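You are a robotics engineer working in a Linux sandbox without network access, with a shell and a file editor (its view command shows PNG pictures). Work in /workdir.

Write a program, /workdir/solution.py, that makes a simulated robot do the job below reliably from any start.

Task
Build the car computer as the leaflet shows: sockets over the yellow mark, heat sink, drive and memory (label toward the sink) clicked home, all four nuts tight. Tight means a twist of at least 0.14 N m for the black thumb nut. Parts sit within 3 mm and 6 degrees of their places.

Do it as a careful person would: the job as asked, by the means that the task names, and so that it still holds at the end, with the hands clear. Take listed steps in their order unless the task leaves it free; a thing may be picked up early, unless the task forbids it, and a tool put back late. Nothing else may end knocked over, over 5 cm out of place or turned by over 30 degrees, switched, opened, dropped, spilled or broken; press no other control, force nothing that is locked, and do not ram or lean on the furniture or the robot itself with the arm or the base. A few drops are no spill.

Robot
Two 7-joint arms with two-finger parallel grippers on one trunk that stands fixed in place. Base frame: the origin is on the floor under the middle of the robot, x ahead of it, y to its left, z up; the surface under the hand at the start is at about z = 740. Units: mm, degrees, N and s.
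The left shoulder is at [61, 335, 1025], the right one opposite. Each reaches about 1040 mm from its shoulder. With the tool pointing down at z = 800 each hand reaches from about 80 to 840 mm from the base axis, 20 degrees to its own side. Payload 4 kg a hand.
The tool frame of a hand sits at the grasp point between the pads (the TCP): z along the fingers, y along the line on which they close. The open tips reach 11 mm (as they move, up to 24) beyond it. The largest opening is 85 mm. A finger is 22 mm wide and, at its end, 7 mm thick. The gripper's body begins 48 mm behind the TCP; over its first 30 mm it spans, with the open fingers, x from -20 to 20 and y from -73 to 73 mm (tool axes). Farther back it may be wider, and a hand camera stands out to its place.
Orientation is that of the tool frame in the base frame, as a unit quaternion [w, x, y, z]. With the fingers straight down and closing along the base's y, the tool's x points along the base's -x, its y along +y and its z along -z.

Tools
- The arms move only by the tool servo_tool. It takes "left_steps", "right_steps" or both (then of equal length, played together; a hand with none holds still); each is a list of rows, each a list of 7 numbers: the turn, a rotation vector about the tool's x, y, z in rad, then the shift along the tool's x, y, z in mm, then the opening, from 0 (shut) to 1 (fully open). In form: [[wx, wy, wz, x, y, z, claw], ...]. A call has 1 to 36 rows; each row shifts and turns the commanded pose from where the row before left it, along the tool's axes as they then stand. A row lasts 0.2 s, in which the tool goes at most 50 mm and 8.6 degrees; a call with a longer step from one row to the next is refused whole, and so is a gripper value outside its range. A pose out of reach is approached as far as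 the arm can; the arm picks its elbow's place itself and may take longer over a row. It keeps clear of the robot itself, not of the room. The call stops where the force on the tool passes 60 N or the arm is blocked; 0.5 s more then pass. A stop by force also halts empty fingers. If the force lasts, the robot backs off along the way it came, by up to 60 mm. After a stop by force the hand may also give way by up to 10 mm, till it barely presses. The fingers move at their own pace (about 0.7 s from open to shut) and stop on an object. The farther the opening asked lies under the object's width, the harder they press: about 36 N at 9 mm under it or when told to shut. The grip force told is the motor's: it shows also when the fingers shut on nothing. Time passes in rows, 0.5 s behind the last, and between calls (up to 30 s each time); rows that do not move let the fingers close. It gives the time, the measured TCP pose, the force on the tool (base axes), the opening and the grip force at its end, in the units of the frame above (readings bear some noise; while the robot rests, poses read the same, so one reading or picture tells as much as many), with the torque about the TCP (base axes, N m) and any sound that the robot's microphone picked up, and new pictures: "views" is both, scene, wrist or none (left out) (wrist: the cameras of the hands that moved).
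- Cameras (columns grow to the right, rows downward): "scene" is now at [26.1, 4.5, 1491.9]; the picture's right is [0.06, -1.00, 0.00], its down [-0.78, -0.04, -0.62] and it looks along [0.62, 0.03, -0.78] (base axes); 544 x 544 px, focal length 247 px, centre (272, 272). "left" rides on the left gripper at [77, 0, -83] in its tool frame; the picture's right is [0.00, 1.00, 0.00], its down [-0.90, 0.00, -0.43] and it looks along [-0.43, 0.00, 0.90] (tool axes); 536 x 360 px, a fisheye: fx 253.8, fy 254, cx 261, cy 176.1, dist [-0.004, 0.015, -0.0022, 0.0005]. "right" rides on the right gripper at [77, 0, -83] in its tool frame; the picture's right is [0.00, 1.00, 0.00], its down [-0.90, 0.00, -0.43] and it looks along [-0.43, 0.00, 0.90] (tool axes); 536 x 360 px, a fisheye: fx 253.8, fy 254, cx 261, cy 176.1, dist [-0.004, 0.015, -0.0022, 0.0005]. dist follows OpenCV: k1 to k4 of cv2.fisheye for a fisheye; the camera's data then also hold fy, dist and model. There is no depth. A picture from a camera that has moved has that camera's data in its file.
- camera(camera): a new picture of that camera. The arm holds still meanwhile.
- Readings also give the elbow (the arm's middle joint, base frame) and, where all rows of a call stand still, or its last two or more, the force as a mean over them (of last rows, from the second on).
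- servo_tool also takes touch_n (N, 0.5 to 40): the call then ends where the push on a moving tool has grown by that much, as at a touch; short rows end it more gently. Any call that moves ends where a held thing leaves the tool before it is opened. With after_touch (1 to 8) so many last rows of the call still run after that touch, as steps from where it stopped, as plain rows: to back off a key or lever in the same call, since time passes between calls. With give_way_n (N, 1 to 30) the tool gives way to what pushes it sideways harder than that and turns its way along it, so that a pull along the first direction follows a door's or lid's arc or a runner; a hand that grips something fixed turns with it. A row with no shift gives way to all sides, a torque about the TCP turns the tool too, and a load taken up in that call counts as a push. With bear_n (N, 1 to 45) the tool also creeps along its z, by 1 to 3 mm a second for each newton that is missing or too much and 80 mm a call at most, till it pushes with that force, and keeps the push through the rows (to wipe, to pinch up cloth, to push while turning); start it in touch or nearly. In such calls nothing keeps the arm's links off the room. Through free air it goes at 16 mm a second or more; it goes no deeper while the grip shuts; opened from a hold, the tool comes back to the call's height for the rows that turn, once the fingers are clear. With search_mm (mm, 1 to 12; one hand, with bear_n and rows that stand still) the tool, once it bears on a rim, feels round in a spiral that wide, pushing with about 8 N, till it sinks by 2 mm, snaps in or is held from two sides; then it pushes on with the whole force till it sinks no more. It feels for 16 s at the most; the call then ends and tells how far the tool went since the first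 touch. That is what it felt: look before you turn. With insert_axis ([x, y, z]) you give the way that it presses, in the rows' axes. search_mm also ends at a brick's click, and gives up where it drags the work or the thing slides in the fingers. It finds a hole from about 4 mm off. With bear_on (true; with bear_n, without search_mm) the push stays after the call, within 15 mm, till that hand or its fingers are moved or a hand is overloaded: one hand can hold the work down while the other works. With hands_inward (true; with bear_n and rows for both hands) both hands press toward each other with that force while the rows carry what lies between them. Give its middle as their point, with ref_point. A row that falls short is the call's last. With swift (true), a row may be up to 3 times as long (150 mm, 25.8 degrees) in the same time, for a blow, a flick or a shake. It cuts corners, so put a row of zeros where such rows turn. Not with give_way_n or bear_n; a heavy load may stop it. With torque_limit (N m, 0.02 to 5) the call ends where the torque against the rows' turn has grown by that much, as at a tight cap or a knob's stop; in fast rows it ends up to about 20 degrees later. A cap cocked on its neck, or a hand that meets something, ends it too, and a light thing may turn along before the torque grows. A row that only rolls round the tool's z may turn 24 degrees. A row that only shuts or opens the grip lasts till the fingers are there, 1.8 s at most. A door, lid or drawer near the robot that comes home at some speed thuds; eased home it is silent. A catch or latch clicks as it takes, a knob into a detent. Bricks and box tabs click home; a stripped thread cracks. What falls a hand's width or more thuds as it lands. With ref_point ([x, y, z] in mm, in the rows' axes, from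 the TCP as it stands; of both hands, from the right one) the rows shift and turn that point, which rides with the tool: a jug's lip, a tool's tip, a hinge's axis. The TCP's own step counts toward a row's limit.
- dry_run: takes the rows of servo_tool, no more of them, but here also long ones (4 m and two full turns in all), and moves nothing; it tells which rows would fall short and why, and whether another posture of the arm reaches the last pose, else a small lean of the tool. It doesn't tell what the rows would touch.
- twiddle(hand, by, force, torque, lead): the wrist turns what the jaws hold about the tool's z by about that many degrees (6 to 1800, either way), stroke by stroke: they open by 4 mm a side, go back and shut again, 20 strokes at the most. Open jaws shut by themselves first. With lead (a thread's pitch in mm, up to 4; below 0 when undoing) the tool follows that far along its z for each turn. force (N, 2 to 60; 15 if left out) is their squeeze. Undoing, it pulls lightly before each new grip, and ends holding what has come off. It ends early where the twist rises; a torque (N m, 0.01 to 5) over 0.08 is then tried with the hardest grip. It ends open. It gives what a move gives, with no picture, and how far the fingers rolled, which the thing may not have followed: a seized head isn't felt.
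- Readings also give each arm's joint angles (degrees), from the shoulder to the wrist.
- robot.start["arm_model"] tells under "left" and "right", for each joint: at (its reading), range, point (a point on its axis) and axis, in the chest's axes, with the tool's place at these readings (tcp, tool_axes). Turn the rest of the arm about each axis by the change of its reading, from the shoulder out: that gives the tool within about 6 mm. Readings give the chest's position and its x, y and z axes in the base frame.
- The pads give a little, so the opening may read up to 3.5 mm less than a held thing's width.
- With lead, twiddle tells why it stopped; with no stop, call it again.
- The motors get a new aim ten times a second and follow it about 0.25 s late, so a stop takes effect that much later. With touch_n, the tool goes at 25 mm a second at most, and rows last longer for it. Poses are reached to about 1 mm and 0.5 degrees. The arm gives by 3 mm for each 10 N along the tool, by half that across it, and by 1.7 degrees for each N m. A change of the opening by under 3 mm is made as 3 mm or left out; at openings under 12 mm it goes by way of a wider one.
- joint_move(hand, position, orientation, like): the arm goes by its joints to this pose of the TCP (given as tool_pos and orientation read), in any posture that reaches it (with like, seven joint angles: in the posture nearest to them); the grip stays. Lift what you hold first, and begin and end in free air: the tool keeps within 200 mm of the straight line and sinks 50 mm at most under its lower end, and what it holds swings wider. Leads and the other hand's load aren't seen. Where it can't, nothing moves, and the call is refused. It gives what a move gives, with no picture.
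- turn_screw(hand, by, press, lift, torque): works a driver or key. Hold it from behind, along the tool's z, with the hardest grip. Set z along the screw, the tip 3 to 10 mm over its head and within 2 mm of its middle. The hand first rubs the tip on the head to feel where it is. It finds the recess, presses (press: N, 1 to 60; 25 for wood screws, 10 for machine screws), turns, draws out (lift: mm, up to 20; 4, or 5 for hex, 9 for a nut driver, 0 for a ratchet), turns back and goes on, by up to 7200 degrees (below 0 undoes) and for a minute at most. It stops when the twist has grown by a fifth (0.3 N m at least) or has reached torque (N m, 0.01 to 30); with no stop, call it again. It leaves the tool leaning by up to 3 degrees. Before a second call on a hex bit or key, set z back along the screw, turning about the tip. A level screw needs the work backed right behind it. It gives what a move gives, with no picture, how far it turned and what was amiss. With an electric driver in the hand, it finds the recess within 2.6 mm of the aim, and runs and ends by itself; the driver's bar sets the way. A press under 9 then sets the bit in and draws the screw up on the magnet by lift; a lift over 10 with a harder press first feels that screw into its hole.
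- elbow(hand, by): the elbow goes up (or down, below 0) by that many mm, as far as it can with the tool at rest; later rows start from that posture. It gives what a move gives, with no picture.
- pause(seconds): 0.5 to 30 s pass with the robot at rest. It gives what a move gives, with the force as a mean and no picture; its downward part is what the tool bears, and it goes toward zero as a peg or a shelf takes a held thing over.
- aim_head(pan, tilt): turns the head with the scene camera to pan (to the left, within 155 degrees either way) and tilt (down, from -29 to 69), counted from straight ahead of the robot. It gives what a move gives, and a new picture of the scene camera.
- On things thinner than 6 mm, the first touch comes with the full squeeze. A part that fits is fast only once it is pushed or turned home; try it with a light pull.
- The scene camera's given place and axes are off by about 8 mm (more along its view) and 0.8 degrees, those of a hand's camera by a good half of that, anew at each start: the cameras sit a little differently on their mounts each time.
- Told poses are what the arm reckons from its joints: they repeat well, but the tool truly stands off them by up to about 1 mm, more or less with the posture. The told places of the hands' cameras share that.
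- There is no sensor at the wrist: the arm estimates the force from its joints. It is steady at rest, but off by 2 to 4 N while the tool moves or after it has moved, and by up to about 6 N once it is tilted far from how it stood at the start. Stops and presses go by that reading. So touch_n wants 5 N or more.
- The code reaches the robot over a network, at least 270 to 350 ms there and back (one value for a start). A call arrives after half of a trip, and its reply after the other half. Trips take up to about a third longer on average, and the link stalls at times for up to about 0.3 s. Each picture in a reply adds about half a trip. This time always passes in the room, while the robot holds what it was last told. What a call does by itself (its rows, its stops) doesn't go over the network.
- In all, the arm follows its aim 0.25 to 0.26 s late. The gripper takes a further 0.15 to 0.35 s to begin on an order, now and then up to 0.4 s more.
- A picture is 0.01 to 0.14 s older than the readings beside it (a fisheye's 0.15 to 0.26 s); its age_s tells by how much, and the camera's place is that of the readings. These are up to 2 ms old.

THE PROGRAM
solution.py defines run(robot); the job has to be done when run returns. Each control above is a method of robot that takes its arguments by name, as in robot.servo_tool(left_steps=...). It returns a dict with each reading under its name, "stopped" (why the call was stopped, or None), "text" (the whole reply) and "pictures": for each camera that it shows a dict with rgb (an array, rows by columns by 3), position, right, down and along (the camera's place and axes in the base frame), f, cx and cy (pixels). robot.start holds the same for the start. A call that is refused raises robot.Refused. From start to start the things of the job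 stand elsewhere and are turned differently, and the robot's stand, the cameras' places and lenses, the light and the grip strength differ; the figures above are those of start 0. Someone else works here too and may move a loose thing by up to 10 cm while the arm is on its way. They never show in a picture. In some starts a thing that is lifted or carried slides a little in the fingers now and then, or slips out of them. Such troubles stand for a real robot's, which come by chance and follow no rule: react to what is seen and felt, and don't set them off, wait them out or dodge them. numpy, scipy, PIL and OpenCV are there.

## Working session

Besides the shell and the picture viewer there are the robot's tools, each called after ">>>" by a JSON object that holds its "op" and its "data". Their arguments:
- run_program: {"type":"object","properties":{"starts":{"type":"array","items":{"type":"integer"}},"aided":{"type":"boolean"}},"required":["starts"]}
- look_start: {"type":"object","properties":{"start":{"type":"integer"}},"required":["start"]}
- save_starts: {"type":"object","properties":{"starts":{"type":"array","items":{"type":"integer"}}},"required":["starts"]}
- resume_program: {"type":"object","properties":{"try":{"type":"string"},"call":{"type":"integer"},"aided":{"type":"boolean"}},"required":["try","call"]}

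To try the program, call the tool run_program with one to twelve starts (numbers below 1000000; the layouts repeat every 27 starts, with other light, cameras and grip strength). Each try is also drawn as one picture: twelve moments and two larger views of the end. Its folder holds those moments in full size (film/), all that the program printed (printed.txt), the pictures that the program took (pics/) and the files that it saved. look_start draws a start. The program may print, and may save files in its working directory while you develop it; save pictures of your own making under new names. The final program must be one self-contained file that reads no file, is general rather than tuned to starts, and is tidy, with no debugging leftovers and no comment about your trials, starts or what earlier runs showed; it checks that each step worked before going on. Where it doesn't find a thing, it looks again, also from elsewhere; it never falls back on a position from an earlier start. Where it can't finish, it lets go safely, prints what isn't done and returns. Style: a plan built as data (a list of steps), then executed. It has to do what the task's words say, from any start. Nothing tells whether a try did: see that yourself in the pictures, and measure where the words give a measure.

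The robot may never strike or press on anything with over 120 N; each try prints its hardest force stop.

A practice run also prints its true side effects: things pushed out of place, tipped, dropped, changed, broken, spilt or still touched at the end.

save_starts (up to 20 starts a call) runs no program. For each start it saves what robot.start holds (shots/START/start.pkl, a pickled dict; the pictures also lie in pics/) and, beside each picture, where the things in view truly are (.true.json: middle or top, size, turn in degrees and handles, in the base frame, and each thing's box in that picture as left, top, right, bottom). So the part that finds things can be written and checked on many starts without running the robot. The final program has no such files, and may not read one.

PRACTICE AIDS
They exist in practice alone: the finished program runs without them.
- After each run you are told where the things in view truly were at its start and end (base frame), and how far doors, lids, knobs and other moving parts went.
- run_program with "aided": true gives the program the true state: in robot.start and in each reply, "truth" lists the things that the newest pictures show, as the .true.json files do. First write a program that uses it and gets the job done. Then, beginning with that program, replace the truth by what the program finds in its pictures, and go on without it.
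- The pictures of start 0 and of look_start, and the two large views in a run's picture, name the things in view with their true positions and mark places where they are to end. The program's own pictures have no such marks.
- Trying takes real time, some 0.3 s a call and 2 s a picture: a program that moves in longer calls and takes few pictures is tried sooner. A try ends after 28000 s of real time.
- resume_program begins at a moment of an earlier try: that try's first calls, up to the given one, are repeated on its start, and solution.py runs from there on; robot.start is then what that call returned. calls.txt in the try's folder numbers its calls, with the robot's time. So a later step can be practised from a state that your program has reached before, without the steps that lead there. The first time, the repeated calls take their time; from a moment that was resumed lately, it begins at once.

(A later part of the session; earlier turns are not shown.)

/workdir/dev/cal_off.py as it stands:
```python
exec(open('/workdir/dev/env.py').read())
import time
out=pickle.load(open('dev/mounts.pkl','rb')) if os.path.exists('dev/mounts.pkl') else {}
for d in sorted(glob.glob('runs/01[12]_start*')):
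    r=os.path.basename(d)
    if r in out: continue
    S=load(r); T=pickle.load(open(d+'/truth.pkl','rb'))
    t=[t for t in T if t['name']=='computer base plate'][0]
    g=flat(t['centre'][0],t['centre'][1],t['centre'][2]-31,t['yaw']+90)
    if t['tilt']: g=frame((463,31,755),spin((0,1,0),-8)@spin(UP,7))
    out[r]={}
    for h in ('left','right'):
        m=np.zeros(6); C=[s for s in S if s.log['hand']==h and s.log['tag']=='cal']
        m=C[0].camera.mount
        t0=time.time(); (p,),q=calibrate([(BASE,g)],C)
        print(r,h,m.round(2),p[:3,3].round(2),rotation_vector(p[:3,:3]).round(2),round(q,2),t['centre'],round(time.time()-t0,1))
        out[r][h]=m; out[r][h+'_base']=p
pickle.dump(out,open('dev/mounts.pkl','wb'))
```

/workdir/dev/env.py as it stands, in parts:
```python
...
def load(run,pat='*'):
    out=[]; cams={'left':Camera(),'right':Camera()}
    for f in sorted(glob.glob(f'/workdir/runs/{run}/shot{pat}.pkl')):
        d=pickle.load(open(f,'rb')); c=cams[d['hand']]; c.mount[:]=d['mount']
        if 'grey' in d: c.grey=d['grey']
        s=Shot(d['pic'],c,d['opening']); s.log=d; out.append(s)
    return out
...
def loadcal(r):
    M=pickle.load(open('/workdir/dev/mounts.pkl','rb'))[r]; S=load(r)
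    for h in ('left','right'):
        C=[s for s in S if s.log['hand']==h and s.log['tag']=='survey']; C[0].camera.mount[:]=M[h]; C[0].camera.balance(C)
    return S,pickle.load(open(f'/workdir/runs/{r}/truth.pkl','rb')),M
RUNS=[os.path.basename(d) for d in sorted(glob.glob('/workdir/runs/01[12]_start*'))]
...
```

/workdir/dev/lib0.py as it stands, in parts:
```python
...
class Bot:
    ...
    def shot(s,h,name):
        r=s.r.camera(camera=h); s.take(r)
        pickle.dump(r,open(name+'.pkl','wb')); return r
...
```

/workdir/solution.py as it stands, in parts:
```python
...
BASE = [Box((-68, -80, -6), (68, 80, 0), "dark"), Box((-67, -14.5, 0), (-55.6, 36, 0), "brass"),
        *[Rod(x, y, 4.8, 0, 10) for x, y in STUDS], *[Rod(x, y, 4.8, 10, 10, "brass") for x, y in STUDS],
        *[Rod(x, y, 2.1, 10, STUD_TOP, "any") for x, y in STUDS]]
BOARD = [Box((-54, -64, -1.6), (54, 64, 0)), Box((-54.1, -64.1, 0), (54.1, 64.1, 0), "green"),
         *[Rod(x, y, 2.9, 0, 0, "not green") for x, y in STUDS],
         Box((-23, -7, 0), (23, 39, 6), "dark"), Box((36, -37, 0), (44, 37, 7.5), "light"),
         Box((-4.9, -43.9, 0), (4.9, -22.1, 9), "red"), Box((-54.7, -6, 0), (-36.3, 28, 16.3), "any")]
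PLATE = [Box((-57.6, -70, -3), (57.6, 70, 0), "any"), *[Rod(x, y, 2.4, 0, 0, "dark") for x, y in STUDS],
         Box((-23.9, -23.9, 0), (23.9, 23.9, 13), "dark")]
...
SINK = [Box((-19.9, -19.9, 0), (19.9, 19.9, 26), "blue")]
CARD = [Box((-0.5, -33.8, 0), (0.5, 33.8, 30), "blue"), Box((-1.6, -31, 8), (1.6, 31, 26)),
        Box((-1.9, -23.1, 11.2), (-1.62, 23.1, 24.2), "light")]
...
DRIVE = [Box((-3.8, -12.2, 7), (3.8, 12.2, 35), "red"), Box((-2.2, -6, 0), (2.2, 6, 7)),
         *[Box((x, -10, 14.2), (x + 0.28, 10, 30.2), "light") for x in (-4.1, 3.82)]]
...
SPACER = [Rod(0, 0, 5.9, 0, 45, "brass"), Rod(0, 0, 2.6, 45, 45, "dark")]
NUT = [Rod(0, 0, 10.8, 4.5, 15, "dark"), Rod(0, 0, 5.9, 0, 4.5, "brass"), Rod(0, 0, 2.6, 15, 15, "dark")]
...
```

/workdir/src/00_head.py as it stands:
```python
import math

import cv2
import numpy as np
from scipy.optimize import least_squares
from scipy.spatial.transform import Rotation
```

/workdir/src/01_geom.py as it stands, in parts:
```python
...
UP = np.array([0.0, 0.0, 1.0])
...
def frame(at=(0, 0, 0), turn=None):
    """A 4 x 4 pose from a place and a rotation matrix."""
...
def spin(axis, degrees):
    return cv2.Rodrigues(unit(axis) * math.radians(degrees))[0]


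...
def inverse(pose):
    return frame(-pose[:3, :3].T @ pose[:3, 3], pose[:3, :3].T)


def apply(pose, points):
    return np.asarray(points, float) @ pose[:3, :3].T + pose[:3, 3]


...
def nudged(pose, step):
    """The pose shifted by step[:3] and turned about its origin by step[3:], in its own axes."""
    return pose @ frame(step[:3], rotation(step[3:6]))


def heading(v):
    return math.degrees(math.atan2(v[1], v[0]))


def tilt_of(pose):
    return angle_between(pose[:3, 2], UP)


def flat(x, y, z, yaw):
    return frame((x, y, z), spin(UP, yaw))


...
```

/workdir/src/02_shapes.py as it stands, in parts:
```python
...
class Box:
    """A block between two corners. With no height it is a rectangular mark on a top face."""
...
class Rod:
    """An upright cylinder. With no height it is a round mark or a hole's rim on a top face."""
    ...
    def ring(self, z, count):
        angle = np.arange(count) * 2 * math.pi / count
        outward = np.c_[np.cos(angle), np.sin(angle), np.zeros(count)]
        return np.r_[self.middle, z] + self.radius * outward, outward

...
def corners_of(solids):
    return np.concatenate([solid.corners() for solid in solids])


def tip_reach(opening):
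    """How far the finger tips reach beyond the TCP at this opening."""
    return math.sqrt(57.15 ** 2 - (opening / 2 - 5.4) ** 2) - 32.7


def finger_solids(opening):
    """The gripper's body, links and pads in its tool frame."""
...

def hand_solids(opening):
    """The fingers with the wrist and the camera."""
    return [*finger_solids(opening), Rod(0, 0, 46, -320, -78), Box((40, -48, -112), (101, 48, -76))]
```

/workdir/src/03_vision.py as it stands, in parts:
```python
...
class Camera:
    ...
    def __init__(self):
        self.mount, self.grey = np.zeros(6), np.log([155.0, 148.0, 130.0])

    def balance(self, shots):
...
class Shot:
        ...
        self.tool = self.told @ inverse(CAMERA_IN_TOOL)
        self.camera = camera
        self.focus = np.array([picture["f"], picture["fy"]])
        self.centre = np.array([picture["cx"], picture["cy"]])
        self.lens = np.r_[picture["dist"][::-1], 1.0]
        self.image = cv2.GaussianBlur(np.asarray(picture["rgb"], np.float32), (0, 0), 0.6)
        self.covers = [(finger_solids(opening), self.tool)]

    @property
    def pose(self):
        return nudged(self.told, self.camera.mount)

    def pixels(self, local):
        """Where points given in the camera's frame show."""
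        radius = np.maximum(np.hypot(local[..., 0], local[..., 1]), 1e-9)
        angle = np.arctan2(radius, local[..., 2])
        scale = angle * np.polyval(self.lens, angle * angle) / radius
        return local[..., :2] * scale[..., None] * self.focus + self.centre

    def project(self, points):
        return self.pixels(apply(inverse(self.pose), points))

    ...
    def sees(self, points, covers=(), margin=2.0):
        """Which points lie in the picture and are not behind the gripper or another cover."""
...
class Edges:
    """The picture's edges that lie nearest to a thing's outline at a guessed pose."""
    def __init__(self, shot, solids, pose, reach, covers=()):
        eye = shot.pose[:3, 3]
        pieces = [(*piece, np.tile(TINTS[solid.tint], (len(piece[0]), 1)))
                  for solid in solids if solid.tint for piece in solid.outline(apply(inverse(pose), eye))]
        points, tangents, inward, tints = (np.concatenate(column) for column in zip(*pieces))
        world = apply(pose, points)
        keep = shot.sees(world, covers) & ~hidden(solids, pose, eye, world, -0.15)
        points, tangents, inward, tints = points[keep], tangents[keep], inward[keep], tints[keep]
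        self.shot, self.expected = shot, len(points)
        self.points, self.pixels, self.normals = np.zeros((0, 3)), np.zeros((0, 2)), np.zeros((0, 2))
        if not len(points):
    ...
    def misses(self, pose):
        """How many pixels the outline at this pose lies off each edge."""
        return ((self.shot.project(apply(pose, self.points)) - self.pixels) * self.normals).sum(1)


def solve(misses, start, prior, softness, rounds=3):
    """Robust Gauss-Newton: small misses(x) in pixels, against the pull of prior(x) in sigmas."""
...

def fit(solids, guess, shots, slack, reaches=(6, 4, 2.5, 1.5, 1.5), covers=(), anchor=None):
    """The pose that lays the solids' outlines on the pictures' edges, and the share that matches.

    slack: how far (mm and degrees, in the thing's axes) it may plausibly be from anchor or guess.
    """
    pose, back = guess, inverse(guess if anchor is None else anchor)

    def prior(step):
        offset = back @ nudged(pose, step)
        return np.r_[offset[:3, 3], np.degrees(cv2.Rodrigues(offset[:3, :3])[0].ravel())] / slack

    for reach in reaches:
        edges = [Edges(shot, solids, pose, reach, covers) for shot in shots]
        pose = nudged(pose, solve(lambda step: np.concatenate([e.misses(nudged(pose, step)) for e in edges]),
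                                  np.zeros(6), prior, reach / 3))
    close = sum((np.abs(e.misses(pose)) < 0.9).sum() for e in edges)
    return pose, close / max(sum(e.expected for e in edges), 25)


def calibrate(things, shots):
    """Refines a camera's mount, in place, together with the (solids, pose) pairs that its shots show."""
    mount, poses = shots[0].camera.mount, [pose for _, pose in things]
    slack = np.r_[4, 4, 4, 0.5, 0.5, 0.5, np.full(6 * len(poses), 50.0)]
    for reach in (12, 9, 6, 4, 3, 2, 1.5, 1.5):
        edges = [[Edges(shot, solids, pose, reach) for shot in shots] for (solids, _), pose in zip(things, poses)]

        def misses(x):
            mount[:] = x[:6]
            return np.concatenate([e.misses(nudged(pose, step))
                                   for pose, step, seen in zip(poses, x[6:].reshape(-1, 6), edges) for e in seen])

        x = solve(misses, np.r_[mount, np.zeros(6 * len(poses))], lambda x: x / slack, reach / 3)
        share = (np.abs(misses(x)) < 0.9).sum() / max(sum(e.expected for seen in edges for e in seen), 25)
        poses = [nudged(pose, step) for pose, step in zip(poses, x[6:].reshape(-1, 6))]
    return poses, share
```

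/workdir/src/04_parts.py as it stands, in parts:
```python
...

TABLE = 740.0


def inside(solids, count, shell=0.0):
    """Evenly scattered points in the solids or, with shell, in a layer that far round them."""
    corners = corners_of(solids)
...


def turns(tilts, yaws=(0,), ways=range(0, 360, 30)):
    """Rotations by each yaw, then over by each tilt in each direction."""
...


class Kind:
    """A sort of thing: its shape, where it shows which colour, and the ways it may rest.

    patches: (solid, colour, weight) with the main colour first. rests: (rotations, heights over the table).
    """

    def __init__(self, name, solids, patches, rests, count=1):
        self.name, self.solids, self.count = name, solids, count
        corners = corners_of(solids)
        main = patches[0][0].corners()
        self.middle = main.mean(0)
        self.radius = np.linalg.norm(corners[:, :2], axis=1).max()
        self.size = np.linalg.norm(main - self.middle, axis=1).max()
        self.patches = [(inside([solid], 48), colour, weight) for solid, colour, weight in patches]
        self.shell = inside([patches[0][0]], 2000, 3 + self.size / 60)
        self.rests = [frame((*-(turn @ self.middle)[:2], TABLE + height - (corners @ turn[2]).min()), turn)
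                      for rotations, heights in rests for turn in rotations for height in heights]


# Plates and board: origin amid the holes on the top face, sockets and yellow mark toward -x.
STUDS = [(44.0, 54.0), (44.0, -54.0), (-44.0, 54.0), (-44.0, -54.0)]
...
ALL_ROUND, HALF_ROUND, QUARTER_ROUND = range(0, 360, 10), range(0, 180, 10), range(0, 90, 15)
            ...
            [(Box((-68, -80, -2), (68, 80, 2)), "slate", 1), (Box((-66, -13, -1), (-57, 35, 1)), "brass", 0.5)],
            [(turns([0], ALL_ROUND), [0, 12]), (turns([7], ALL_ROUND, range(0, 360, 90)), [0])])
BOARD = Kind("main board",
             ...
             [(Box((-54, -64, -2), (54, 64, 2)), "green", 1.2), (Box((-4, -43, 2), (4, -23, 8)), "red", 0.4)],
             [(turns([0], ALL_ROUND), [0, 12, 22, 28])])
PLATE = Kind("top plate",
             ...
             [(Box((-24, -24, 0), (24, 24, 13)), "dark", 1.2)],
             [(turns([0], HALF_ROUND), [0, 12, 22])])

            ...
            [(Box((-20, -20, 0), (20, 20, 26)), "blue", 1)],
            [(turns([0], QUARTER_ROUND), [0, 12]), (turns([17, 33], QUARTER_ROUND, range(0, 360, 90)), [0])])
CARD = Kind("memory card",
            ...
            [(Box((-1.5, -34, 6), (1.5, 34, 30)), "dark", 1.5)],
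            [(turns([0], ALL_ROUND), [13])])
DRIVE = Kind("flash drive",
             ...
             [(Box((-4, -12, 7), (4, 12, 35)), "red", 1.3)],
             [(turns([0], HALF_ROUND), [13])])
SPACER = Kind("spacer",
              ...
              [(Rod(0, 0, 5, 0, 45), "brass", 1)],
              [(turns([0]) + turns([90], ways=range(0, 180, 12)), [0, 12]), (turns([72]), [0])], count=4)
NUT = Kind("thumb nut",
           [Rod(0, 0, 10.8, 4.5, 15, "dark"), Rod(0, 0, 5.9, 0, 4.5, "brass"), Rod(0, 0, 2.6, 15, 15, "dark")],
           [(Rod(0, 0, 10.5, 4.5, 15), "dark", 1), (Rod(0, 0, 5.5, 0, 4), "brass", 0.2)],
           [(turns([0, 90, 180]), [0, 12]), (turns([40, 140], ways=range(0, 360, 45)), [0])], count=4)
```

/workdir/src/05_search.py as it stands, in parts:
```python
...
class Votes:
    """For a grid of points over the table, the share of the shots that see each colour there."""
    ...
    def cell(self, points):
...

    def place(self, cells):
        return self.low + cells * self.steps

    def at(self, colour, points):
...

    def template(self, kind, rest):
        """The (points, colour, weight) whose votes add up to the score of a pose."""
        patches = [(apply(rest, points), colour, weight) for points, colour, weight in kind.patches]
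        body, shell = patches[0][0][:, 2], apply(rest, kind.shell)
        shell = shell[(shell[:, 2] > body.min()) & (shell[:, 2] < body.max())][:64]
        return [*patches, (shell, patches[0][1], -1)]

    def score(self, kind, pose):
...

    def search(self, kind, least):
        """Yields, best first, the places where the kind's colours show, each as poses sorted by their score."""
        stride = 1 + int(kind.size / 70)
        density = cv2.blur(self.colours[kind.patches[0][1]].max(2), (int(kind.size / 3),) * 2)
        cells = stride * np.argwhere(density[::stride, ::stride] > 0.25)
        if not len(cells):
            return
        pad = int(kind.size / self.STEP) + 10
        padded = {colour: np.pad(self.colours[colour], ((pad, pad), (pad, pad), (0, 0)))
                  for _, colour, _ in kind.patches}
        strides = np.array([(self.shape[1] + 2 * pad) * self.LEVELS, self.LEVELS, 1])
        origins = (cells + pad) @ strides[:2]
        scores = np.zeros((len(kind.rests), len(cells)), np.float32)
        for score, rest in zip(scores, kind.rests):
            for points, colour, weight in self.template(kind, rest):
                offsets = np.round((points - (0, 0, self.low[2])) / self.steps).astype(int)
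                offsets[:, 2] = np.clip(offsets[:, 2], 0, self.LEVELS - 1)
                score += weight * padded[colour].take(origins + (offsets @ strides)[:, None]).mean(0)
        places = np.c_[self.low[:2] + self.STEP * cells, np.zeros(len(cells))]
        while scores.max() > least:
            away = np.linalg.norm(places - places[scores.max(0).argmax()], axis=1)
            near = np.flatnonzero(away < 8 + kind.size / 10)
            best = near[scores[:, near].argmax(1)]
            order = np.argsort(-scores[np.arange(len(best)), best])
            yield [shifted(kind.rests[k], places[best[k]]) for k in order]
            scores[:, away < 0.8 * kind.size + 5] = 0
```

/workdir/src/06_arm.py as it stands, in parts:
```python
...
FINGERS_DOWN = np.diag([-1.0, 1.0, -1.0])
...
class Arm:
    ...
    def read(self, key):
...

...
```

```bash
cd /workdir; python3 - <<'E'
s=open('src/03_vision.py').read()
a=s.index('def fit('); b=s.index('def calibrate(')
s=s[:a]+'''def fit(solids, guess, shots, slack, reaches=(6, 4, 2.5, 1.5, 1.5), covers=(), pivot=None):
    """The pose that lays the solids' outlines on the pictures' edges, and the share that matches.

    slack: how far (mm and degrees) it may plausibly be off the guess, along and about the pivot frame's axes.
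    """
    pivot = frame(apply(guess, corners_of(solids).mean(0))) if pivot is None else pivot
    local, step = inverse(pivot) @ guess, np.zeros(6)
    for reach in reaches:
        edges = [Edges(shot, solids, nudged(pivot, step) @ local, reach, covers) for shot in shots]
        step = solve(lambda x: np.concatenate([e.misses(nudged(pivot, x) @ local) for e in edges]),
                     step, lambda x: x / slack, reach / 3)
    pose = nudged(pivot, step) @ local
    close = sum((np.abs(e.misses(pose)) < 0.9).sum() for e in edges)
    return pose, close / max(sum(e.expected for e in edges), 25)


'''+s[b:]
s=s.replace('''        eye = shot.pose[:3, 3]
        pieces =''','''        eye, self.view = shot.pose[:3, 3], None
        pieces =''') if 0 else s
s=s.replace('''    @property
    def pose(self):
        return nudged(self.told, self.camera.mount)
''','''    @property
    def pose(self):
        return self.told @ self.camera.correction
''')
s=s.replace('''        self.mount, self.grey = np.zeros(6), np.log([155.0, 148.0, 130.0])
''','''        self.mount, self.correction = np.zeros(6), np.eye(4)
        self.grey = np.log([155.0, 148.0, 130.0])

    def remount(self, mount):
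        self.mount, self.correction = np.array(mount), nudged(np.eye(4), mount)
''')
s=s.replace("    mount, poses = shots[0].camera.mount, [pose for _, pose in things]\n","    camera, poses = shots[0].camera, [pose for _, pose in things]\n").replace("            mount[:] = x[:6]\n","            camera.remount(x[:6])\n").replace("np.r_[mount, np.zeros(6 * len(poses))]","np.r_[camera.mount, np.zeros(6 * len(poses))]").replace('Refines a camera\'s mount, in place, together','Refines a camera\'s mount together')
open('src/03_vision.py','w').write(s)
s=open('dev/env.py').read()
s=s.replace("c.mount[:]=d['mount']","c.remount(d['mount'])").replace("C[0].camera.mount[:]=M[h]","C[0].camera.remount(M[h])")
open('dev/env.py','w').write(s)
s=open('dev/cal_off.py').read()
s=s.replace("[(BASE,g)],C)","[(BASE.solids,g)],C); m=C[0].camera.mount")
open('dev/cal_off.py','w').write(s)
s=open('src/05_search.py').read()
s=s.replace('''    def template(self, kind, rest):''','''    def explain(self, thing):
        """Takes out the votes that a known thing accounts for."""
        corners = apply(thing.pose, corners_of(thing.kind.solids))
        first, last = np.clip(self.cell(np.array([corners.min(0) - 5, corners.max(0) + 8])), 0, self.shape)
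        window = tuple(slice(a, b) for a, b in zip(first, last))
        points = self.place(np.stack(np.mgrid[window], -1))
        outside = (thing.distance(points.reshape(-1, 3)) > 2.5).reshape(points.shape[:3])
        for values in self.colours.values():
            values[window] *= outside

    def template(self, kind, rest):''')
s=s.replace('def search(self, kind, least):','def search(self, kind, least, allowed=None):').replace('''        if not len(cells):
            return
''','''        if allowed:
            cells = cells[allowed(self.low[:2] + self.STEP * cells)]
        if not len(cells):
            return
''')
s+='''class Thing:
    def __init__(self, kind, pose, match=0.0):
        self.kind, self.pose, self.match = kind, pose, match

    @property
    def middle(self):
        return apply(self.pose, self.kind.middle)

    def distance(self, points):
        local = apply(inverse(self.pose), points)
        return np.min([solid.distance(local) for solid in self.kind.solids], axis=0)


def best_shots(shots, point, count):
    seeing = [shot for shot in shots if shot.sees(np.array([point]))[0]]
    return sorted(seeing, key=lambda shot: np.linalg.norm(shot.pose[:3, 3] - point))[:count]


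def resting_slack(pose):
    """How far a thing may be off a resting pose: little in height and tilt where it lies flat."""
    return (3, 3, 1, 1, 1, 8) if np.abs(pose[2, :3]).max() > 0.999 else (3, 3, 3, 7, 7, 8)


def recognise(kind, guesses, votes, others):
    """Of the guessed poses, the one whose outline and colours best match the pictures."""
    middle = apply(guesses[0], kind.middle)
    shots = best_shots(votes.shots, middle, 3 if kind.size < 45 else 5)
    covers = [(other.kind.solids, other.pose) for other in others
              if np.linalg.norm(other.middle - middle) < other.kind.size + kind.size + 30]
    if not shots:
        return Thing(kind, guesses[0])

    def tried(guess, slack, reaches):
        pose, share = fit(kind.solids, guess, shots, slack, reaches, covers)
        return Thing(kind, pose, share + 0.5 * votes.score(kind, pose)), guess

    upright = [guess for guess in guesses if tilt_of(guess) < 1][:2]
    rough = [tried(guess, resting_slack(guess), (5, 3, 2)) for guess in upright + guesses[:10]]
    rough.sort(key=lambda pair: -pair[0].match)
    return max((tried(thing.pose, resting_slack(guess), (3, 2, 1.5, 1.5))[0] for thing, guess in rough[:3]),
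               key=lambda thing: thing.match)


'''
open('src/05_search.py','w').write(s)
E
cat >> dev/env.py <<'E'
np.set_printoptions(suppress=True,linewidth=200)
import time
NAMES={'work board':'grey work board','base plate':'computer base plate','main board':'main board','top plate':'top plate with fan','heat sink':'blue heat sink','memory card':'blue memory card','flash drive':'red flash drive','spacer':'brass spacer','thumb nut':'black thumb nut'}
def versus(th,T):
    c=apply(th.pose,(corners_of(th.kind.solids).min(0)+corners_of(th.kind.solids).max(0))/2); tt=[t for t in T if t['name']==NAMES[th.kind.name]]
    t=min(tt,key=lambda t:np.linalg.norm(t['centre'][:2]-c[:2])) if tt else None
    if t is None or np.linalg.norm(t['centre'][:2]-c[:2])>15: return f"{th.match:.2f}({c[0]:.0f},{c[1]:.0f})"
    d=c-t['centre']; o=f"{th.match:.2f}[{d[0]:.0f},{d[1]:.0f},{d[2]:.0f}"
    if t['tilt'] or tilt_of(th.pose)>2: o+=f" T{tilt_of(th.pose):.0f}/{t['tilt']}"
    per={'heat sink':90,'top plate':180,'flash drive':180}.get(th.kind.name,360)
    if th.kind.name not in('spacer','thumb nut'):
        e=(heading(th.pose[:3,0])-t['yaw']-90+per/2)%per-per/2
        if abs(e)>1.5: o+=f" y{e:.0f}"
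    return o+']'
E
cat > dev/t.py <<'E'
exec(open('/workdir/dev/env.py').read())
for r in RUNS:
    S,T,M=loadcal(r)
    V=Votes([s for s in S if s.log['tag']=='survey'],(230,-520),(900,480)); print(r)
    found=[]; allowed=None
    for K in (WORK,BASE,BOARD,SINK,PLATE,DRIVE,CARD,SPACER,NUT):
        t0=time.time(); o=[]
        for i,poses in zip(range(K.count+(K.size<45)),V.search(K,.25,allowed)):
            th=recognise(K,poses,V,found); o.append(th)
        o.sort(key=lambda t:-t.match)
        for th in o[:K.count]:
            found.append(th)
            if K is not WORK: V.explain(th)
        if K is WORK: w=o[0].pose[:3,3]; allowed=lambda p:(p[:,0]>w[0]-390)&(p[:,0]<w[0]+150)
        print('  ',K.name,round(time.time()-t0,1),*[versus(t,T) for t in o])
    for K in (SINK,DRIVE,CARD,SPACER,NUT):
        o=[]; t0=time.time()
        for th in [t for t in found if t.kind is K]:
            C=sorted([s for s in S if s.log['tag']==NAMES[K.name]],key=lambda s:np.linalg.norm(s.project(th.middle[None])[0]-(261,140)))[:2]
            W=Votes(C,th.middle[:2]-40,th.middle[:2]+40); others=[t for t in found if t is not th]
            for t in others:
                if t.kind is not WORK: W.explain(t)
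            for poses in W.search(K,.2): o.append(recognise(K,poses,W,others)); break
        print('   close',K.name,round(time.time()-t0,1),*[versus(t,T) for t in o])
E
python3 dev/t.py
```

```text
011_start1
   work board 0.9 1.05(727,-63)
   base plate 1.9 1.13[0,-0,-3]
   main board 1.0 1.16[-1,-1,-0]
   heat sink 0.4 1.20[-0,-1,-3]
   top plate 0.9 1.10[1,-2,-1] 0.41(356,479)
   flash drive 0.9 0.93[0,-1,-2] 0.50(792,98)
   memory card 0.6 1.17[-0,-1,-2] 0.57(366,473)
   spacer 1.9 1.26[-0,-0,2] 1.19[-0,-1,0] 1.15[1,-1,1] 1.00[1,-1,0] 0.81(697,-130)
   thumb nut 1.9 1.16[-0,-2,-1 T3/0] 1.15[1,-1,0] 1.13[1,-1,0] 0.93[1,-1,-2 T0/180] 0.50(352,469)
   close heat sink 0.3 1.16[-1,-1,-1]
   close flash drive 0.3 1.20[-1,-1,-1]
   close memory card 0.3 1.46[-1,-1,-2]
   close spacer 1.2 1.32[1,-0,-0] 1.30[1,-0,1] 1.31[1,-1,-0] 1.35[1,-0,-0]
   close thumb nut 1.3 1.14[1,-0,-0] 1.38[1,-1,-1] 1.27[1,-0,-0] 1.19[1,-1,0 T179/180]
011_start2
   work board 0.9 1.20[1,-1,-2]
   base plate 1.8 1.09[1,1,-2]
   main board 1.4 1.25[1,1,-1]
   heat sink 0.4 1.16[0,0,-5 T25/36]
   top plate 1.3 1.11[1,-1,-2] 0.25(555,78)
   flash drive 0.4 0.82[-1,1,1 y2]
   memory card 1.0 1.10[0,1,-0] 0.50(683,-259)
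   spacer 1.8 1.12[0,-1,0] 1.01[-0,-0,0] 0.89[-0,-0,-0] 0.73[1,1,-0] 0.47(316,-511)
   thumb nut 2.1 1.32[1,0,-0] 1.19[1,0,-0] 1.18[1,0,-0] 1.07[-0,-0,0 T4/0] 0.24(642,354)
   close heat sink 0.3 1.21[-0,0,-1 T36/36]
   close flash drive 0.3 1.24[-0,1,-0]
   close memory card 0.4 1.34[-1,-0,-1]
   close spacer 1.3 1.26[0,-1,-1] 1.27[-0,-1,-2] 1.33[1,-0,0] 1.21[1,-0,-1]
   close thumb nut 1.3 1.37[1,-0,-1] 1.42[0,-0,-1] 1.27[1,-0,-1] 1.26[0,-1,-1]
011_start20
   work board 0.9 1.18[-1,-1,-3]
   base plate 1.8 1.00[3,-0,-5 T4/8]
   main board 1.5 1.28[-0,-0,-1]
   heat sink 0.8 1.19[-1,0,-2 T6/0] 0.45(451,179)
   top plate 1.4 1.24[1,1,-2] 0.38(427,78)
   flash drive 0.4 0.93[-1,-1,-1]
   memory card 0.9 1.14[-1,-0,-1] 0.44(493,-284)
   spacer 1.7 1.25[1,-1,0] 1.15[-0,1,2] 1.12[0,0,-0] 1.07(403,32) 0.99[1,1,-0]
   thumb nut 1.9 1.33[0,-0,-0] 1.32[2,-0,-1 T4/0] 1.22[0,0,-0] 1.12[2,-1,-1 T92/90] 0.40(403,69)
   close heat sink 0.3 1.30[-1,-1,-1]
   close flash drive 0.3 1.14[-1,-1,-2]
   close memory card 0.3 1.46[-1,-0,-2]
   close spacer 1.0 1.17[1,0,0] 1.20[0,0,-0] 1.29[-0,0,-1] 0.66(412,10)
   close thumb nut 1.1 1.39[0,0,-1] 1.20[1,0,-0] 1.35[0,0,-2 T3/0] 1.26[1,-0,-2 T88/90]
011_start3
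   work board 0.8 1.27[0,-1,-1]
   base plate 1.6 1.37[-0,-0,-0]
   main board 1.4 1.26[0,0,-1]
   heat sink 0.4 1.36[-1,-0,-0 T19/20]
   top plate 1.2 1.20[1,-1,-2] 0.36(561,-281)
   flash drive 0.4 0.94[-1,-1,-1]
   memory card 0.8 1.17[-1,-0,0] 0.52(485,465)
   spacer 1.7 1.22[-1,-1,-0] 1.21[1,0,0] 1.04[-1,-1,1 T87/90] 1.02[-1,-1,1] 0.64(529,31)
   thumb nut 1.9 1.31[1,-0,0] 1.30[1,-0,1] 1.14[1,0,0 T7/0] 1.10[1,-1,1] 0.46(484,468)
   close heat sink 0.3 1.22[-1,-0,0 T18/20]
   close flash drive 0.3 1.21[-1,-0,-1]
   close memory card 0.3 1.46[-1,-0,-1]
   close spacer 1.1 1.30[1,0,1] 1.28[1,-0,0] 1.39[0,-0,-0 T89/90] 1.35[0,-0,-0]
   close thumb nut 1.1 1.38[1,-0,0] 1.32[0,-0,-0] 1.22[1,-0,0] 1.10[0,-0,-0 T3/0]
011_start4
   work board 0.8 1.13[0,0,-2]
   base plate 1.6 1.20[0,-1,-1]
   main board 1.3 1.25[-0,-1,-0]
   heat sink 0.8 1.05[-0,0,-16] 0.42(632,60)
   top plate 1.0 1.07[1,-1,-1] 0.35(729,-315)
   flash drive 0.8 0.98[0,-1,1] 0.69(736,80)
   memory card 0.8 0.96[-0,1,-1] 0.48(736,-255)
   spacer 1.7 1.02[1,-1,1] 0.95[2,-2,1] 0.93[1,-0,0] 0.86(588,-73) 0.84[2,-1,0]
   thumb nut 2.0 1.25[1,-1,0 T5/0] 1.20[1,0,0 T4/0] 1.03[1,-1,-0] 0.99[2,0,-1 T39/38] 0.36(590,-147)
   close heat sink 0.3 1.33[0,-0,1]
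   close flash drive 0.3 1.19[1,-1,-0]
   close memory card 0.3 1.47[0,-0,-1]
   close spacer 1.0 1.34[1,0,-0] 1.15[1,-0,-0] 1.29[0,-1,-1] 0.85(588,-74)
   close thumb nut 1.2 1.42[1,-0,-0] 1.39[1,-0,-0] 1.19[0,-0,-1] 1.24[1,-0,-0 T41/38]
011_start8
   work board 0.8 1.14[-0,0,-2]
   base plate 1.6 1.13[1,2,-2]
   main board 1.4 1.16[1,2,-2]
   heat sink 0.3 1.20[0,1,-1]
   top plate 1.2 0.92[0,1,-2] 0.49(547,78)
   flash drive 0.7 0.66[-0,-2,-1 T2/0] 0.45[0,12,-3 y-57]
   memory card 0.9 1.07[0,2,0] 0.54(693,-252)
   spacer 1.5 0.95[0,-1,-0] 0.91[-0,1,-1] 0.85[-0,1,0] 0.75[-1,-2,0] 0.52(306,-508)
   thumb nut 1.9 1.19[0,-0,-1 T3/0] 0.99[-1,-1,0] 0.94[1,-1,0 T91/90] 0.90[-1,-0,-0] 0.53(485,474)
   close heat sink 0.3 1.11[0,1,-0 T2/0]
   close flash drive 0.3 1.24[0,2,-0]
   close memory card 0.3 1.39[-0,2,-2]
   close spacer 1.2 1.29[-1,1,0] 1.32[-1,0,0] 1.29[-1,1,-0] 1.30[-1,0,-1]
   close thumb nut 1.1 1.21[-1,0,-0] 1.29[-0,0,-0 T3/0] 1.22[-0,-0,-0 T89/90] 1.34[-1,0,-1]
```

```bash
cd /workdir; python3 -c "
import pickle; s=pickle.load(open('shots/1/start.pkl','rb')); m=s['arm_model']['right']; print(m['range']); print([k for k in s])"
python3 - <<'E'
s=open('/workdir/src/02_shapes.py').read()
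s=s.replace('''    def distance(self, points):
        beyond = np.maximum(self.low - points, points - self.high)
''','''    def skeleton(self):
        """Points along all edges."""
        corners = self.corners()
        return np.concatenate([np.linspace(corners[a], corners[a | bit], 2 + int(math.dist(*corners[[a, a | bit]]) / 4))
                               for a in range(8) for bit in (1, 2, 4) if not a & bit])

    def distance(self, points):
        beyond = np.maximum(self.low - points, points - self.high)
''')
s=s.replace('''    def distance(self, points):
        beyond = np.c_[np.hypot(''','''    def skeleton(self):
        count = 2 + int((self.z1 - self.z0) / max(self.radius, 5))
        return np.concatenate([self.ring(z, 16 if self.radius > 3 else 4)[0]
                               for z in np.linspace(self.z0, self.z1, count)])

    def distance(self, points):
        beyond = np.c_[np.hypot(''')
s=s.replace('''def hand_solids(opening):
    """The fingers with the wrist and the camera."""
    return [*finger_solids(opening), Rod(0, 0, 46, -320, -78), Box((40, -48, -112), (101, 48, -76))]
''','''class Body:
    """Solids together with points along their edges, for distances between bodies."""

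    def __init__(self, solids):
        self.solids, self.points = solids, np.concatenate([solid.skeleton() for solid in solids])
        self.bounds = Box(self.points.min(0), self.points.max(0))

    def distance(self, points):
        return np.min([solid.distance(points) for solid in self.solids], axis=0)

    def nearest(self, points, most):
        """The least distance of the points, or `most` if that is less."""
        points = points[self.bounds.distance(points) < most]
        return min(most, self.distance(points).min()) if len(points) else most

    def apart(self, other, offset, most):
        """The distance to another body whose pose in this one's frame is offset."""
        most = self.nearest(apply(offset, other.points), most)
        return other.nearest(apply(inverse(offset), self.points), most)


@functools.lru_cache(maxsize=None)
def hand_body(opening):
    """The fingers with the wrist and the camera."""
    return Body([*finger_solids(opening), Rod(0, 0, 46, -320, -78), Box((40, -48, -112), (101, 48, -76))])
''')
open('/workdir/src/02_shapes.py','w').write(s)
open('/workdir/src/00_head.py','w').write('''"""Builds the car computer: finds the parts with the hand cameras, fits them in the leaflet's order."""
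import functools
import math
from collections import namedtuple

import cv2
import numpy as np
from scipy.spatial.transform import Rotation

''')
s=open('/workdir/src/04_parts.py').read()
a=s.index('class Kind:'); b=s.index('# Plates and board')
s=s[:a]+'''class Grasp:
    """A tool pose in a part's frame whose pads, closing across `width`, pinch the point `at`.

    The tips reach `bite` beyond that point or, where `floor` is given, down to that height.
    """

    def __init__(self, at, width, yaw, pitch, floor=None, bite=None, cost=0.0):
        turn = spin(UP, yaw) @ FINGERS_DOWN @ spin((0, 1, 0), pitch)
        if floor is not None:
            bite = (at[2] - floor - 11 * abs(turn[2, 0])) / -turn[2, 2]
        self.pose = frame(at + (bite - tip_reach(width)) * turn[:, 2], turn)
        self.width, self.pitch, self.cost = width, pitch, cost


def top_grasps(at, width, yaws, pitches, floors):
    """Grasps from above; the upright one down to the first floor is liked best."""
    return [Grasp(at, width, yaw, sign * pitch, floor, cost=pitch + 2 * abs(floor - floors[0]))
            for yaw in yaws for pitch in pitches for sign in ((1, -1) if pitch else (1,)) for floor in floors]


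def tipping_grasps(at, width, pitches, bites):
    """Slanting grasps across a part's x, for turning it over."""
    return [Grasp(at, width, yaw, sign * pitch, bite=bite, cost=2 * (bites[0] - bite))
            for yaw in (90, 270) for pitch in pitches for sign in (1, -1) for bite in bites]


class Kind(Body):
    """A sort of thing: its shape, where it shows which colour, how it may rest and be grasped.

    patches: (solid, colour, weight) with the main colour first. rests: (rotations, heights over the table).
    twins: the moves that leave it the same. tipping: further grasps, only for putting it down again.
    """

    def __init__(self, name, solids, patches, rests, grasps=(), tipping=(), twins=(np.eye(4),), count=1):
        super().__init__(solids)
        self.name, self.grasps, self.tipping, self.twins, self.count = name, grasps, tipping, twins, count
        main = patches[0][0].corners()
        self.middle = main.mean(0)
        self.size = np.linalg.norm(main - self.middle, axis=1).max()
        self.patches = [(inside([solid], 48), colour, weight) for solid, colour, weight in patches]
        self.shell = inside([patches[0][0]], 2000, 3 + self.size / 60)
        self.rests = [self.resting(turn, (0, 0, TABLE + height))
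                      for rotations, heights in rests for turn in rotations for height in heights]

    def resting(self, turn, spot):
        """The pose with this rotation whose middle is over the spot and whose lowest point is at its height."""
        return frame(spot - np.r_[(turn @ self.middle)[:2], (self.points @ turn[2]).min()], turn)


def spins(step):
    return [flat(0, 0, 0, yaw) for yaw in range(0, 360, step)]


'''+s[b:]
s=s.replace('''(turns([7], ALL_ROUND, range(0, 360, 90)), [0])])''','''(turns([7], ALL_ROUND, range(0, 360, 90)), [0])],
            [grasp for x, y in STUDS
             for grasp in top_grasps((x, y, 34), 4, [heading((x, y)) + 90, heading((x, y)) - 90], [0, 15], [16, 24])])''')
s=s.replace('''[0, 12, 22, 28])])''','''[0, 12, 22, 28])],
             top_grasps((0, 16, 4), 46, [0, 180], [0, 6, 12, 18], [1.3]))''')
s=s.replace('''             [(turns([0], HALF_ROUND), [0, 12, 22])])''','''             [(turns([0], HALF_ROUND), [0, 12, 22])],
             top_grasps((0, 0, 8), 49, [0, 90, 180, 270], [0, 8, 16, 24], [2]), twins=spins(180))''')
s=s.replace('''(turns([17, 33], QUARTER_ROUND, range(0, 360, 90)), [0])])''','''(turns([17, 33], QUARTER_ROUND, range(0, 360, 90)), [0])],
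            top_grasps((0, 0, 18), 40, [90, 270], [0, 12], [8, 13]),
            tipping_grasps((0, 0, 17), 40, [15, 30, 45], [7, 3]), spins(90))''')
s=s.replace('''            [(turns([0], ALL_ROUND), [13])])''','''            [(turns([0], ALL_ROUND), [13])],
            top_grasps((0, 0, 23), 3, [90, 270], [0, 12], [17]))''')
s=s.replace('''             [(turns([0], HALF_ROUND), [13])])''','''             [(turns([0], range(-90, 90, 10)), [13])],
             top_grasps((0, 0, 27), 8, [90, 270], [0, 12], [19]))''')
s=s.replace('''(turns([72]), [0])], count=4)''','''(turns([72]), [0])],
              top_grasps((0, 0, 36), 12, [90, 270], [0, 15], [27, 33]),
              tipping_grasps((0, 0, 35), 12, [30, 45, 60, 90], [2, 0, -2]),
              [twin @ flip for twin in spins(15) for flip in (np.eye(4), frame((0, 0, 45), spin((1, 0, 0), 180)))], 4)''')
s=s.replace('''ways=range(0, 360, 45)), [0])], count=4)''','''ways=range(0, 360, 45)), [0])],
           top_grasps((0, 0, 10), 22, [90, 270], [0], [4]),
           tipping_grasps((0, 0, 9.7), 22, range(15, 180, 15), [5, 3, 1, -1]), spins(15), 4)''')
s=s.replace('TABLE = 740.0\n','TABLE = 740.0\nFINGERS_DOWN = np.diag([-1.0, 1.0, -1.0])\n')
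open('/workdir/src/04_parts.py','w').write(s)
s=open('/workdir/src/05_search.py').read()
a=s.index('class Thing:')
s=s[:a]+'''class Thing:
    def __init__(self, kind, pose, match=0.0):
        self.kind, self.pose, self.match = kind, pose, match

    @property
    def middle(self):
        return apply(self.pose, self.kind.middle)

    @property
    def points(self):
        return apply(self.pose, self.kind.points)

    def distance(self, points):
        return self.kind.distance(apply(inverse(self.pose), points))


def covers_of(things):
    return [(thing.kind.solids, thing.pose) for thing in things]


def best_shots(shots, point, count):
    seeing = [shot for shot in shots if shot.sees(np.array([point]))[0]]
    return sorted(seeing, key=lambda shot: np.linalg.norm(shot.pose[:3, 3] - point))[:count]


def lies_flat(pose):
    return np.abs(pose[2, :3]).max() > 0.999


def resting_slack(pose):
    """How far a thing may be off a resting pose: little in height and tilt where it lies flat."""
    return (3, 3, 1, 0.7, 0.7, 8) if lies_flat(pose) else (3, 3, 3, 7, 7, 8)


def plausible(kind, pose, others):
    """Whether a thing at this pose neither floats nor lies inside another."""
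    body, points = apply(pose, kind.patches[0][0]), apply(pose, kind.points)
    if any((other.distance(body) < -0.5).mean() > 0.2 for other in others):
        return False
    return points[:, 2].min() < TABLE + 4 or any(other.distance(points).min() < 4 for other in others)


def recognise(kind, guesses, votes, others):
    """Of the guessed poses, the one whose outline and colours best match the pictures; or None."""
    middle = apply(guesses[0], kind.middle)
    shots = best_shots(votes.shots, middle, 3 if kind.size < 45 else 5)
    others = [other for other in others if other.distance(np.array([middle]))[0] < kind.size + 30]
    guesses = [guess for guess in guesses[:60] if kind is BASE or plausible(kind, guess, others)]
    if not shots or not guesses:
        return None

    def tried(guess, slack, reaches):
        pose, share = fit(kind.solids, guess, shots, slack, reaches, covers_of(others))
        return Thing(kind, pose, share + 0.5 * votes.score(kind, pose))

    level = [guess for guess in guesses[8:] if abs(guess[2, 2]) > 0.999][:3]
    rough = [(tried(guess, resting_slack(guess), (6, 4, 2)), guess) for guess in guesses[:8] + level]
    rough.sort(key=lambda pair: -pair[0].match)
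    return max((tried(thing.pose, resting_slack(guess), (3, 2, 1.5, 1.5)) for thing, guess in rough[:3]),
               key=lambda thing: thing.match)


'''
s=s.replace("corners = apply(thing.pose, corners_of(thing.kind.solids))\n","corners = thing.points\n")
open('/workdir/src/05_search.py','w').write(s)
E
```

```text
[[-175.0, 175.0], [-126.0, 126.0], [-175.0, 175.0], [2.0, 145.0], [-175.0, 175.0], [-117.0, 117.0], [-175.0, 175.0]]
['stopped', 'text', 't', 'left_tool_pos', 'left_orientation', 'left_ft_force', 'left_wrist_torque', 'left_grip_width', 'left_finger_force', 'left_joint angles', 'left_elbow', 'right_tool_pos', 'right_orientation', 'right_ft_force', 'right_wrist_torque', 'right_grip_width', 'right_finger_force', 'right_joint angles', 'right_elbow', 'chest position', 'chest axes', 'head pan, tilt', 'pictures', 'arm_model']
```

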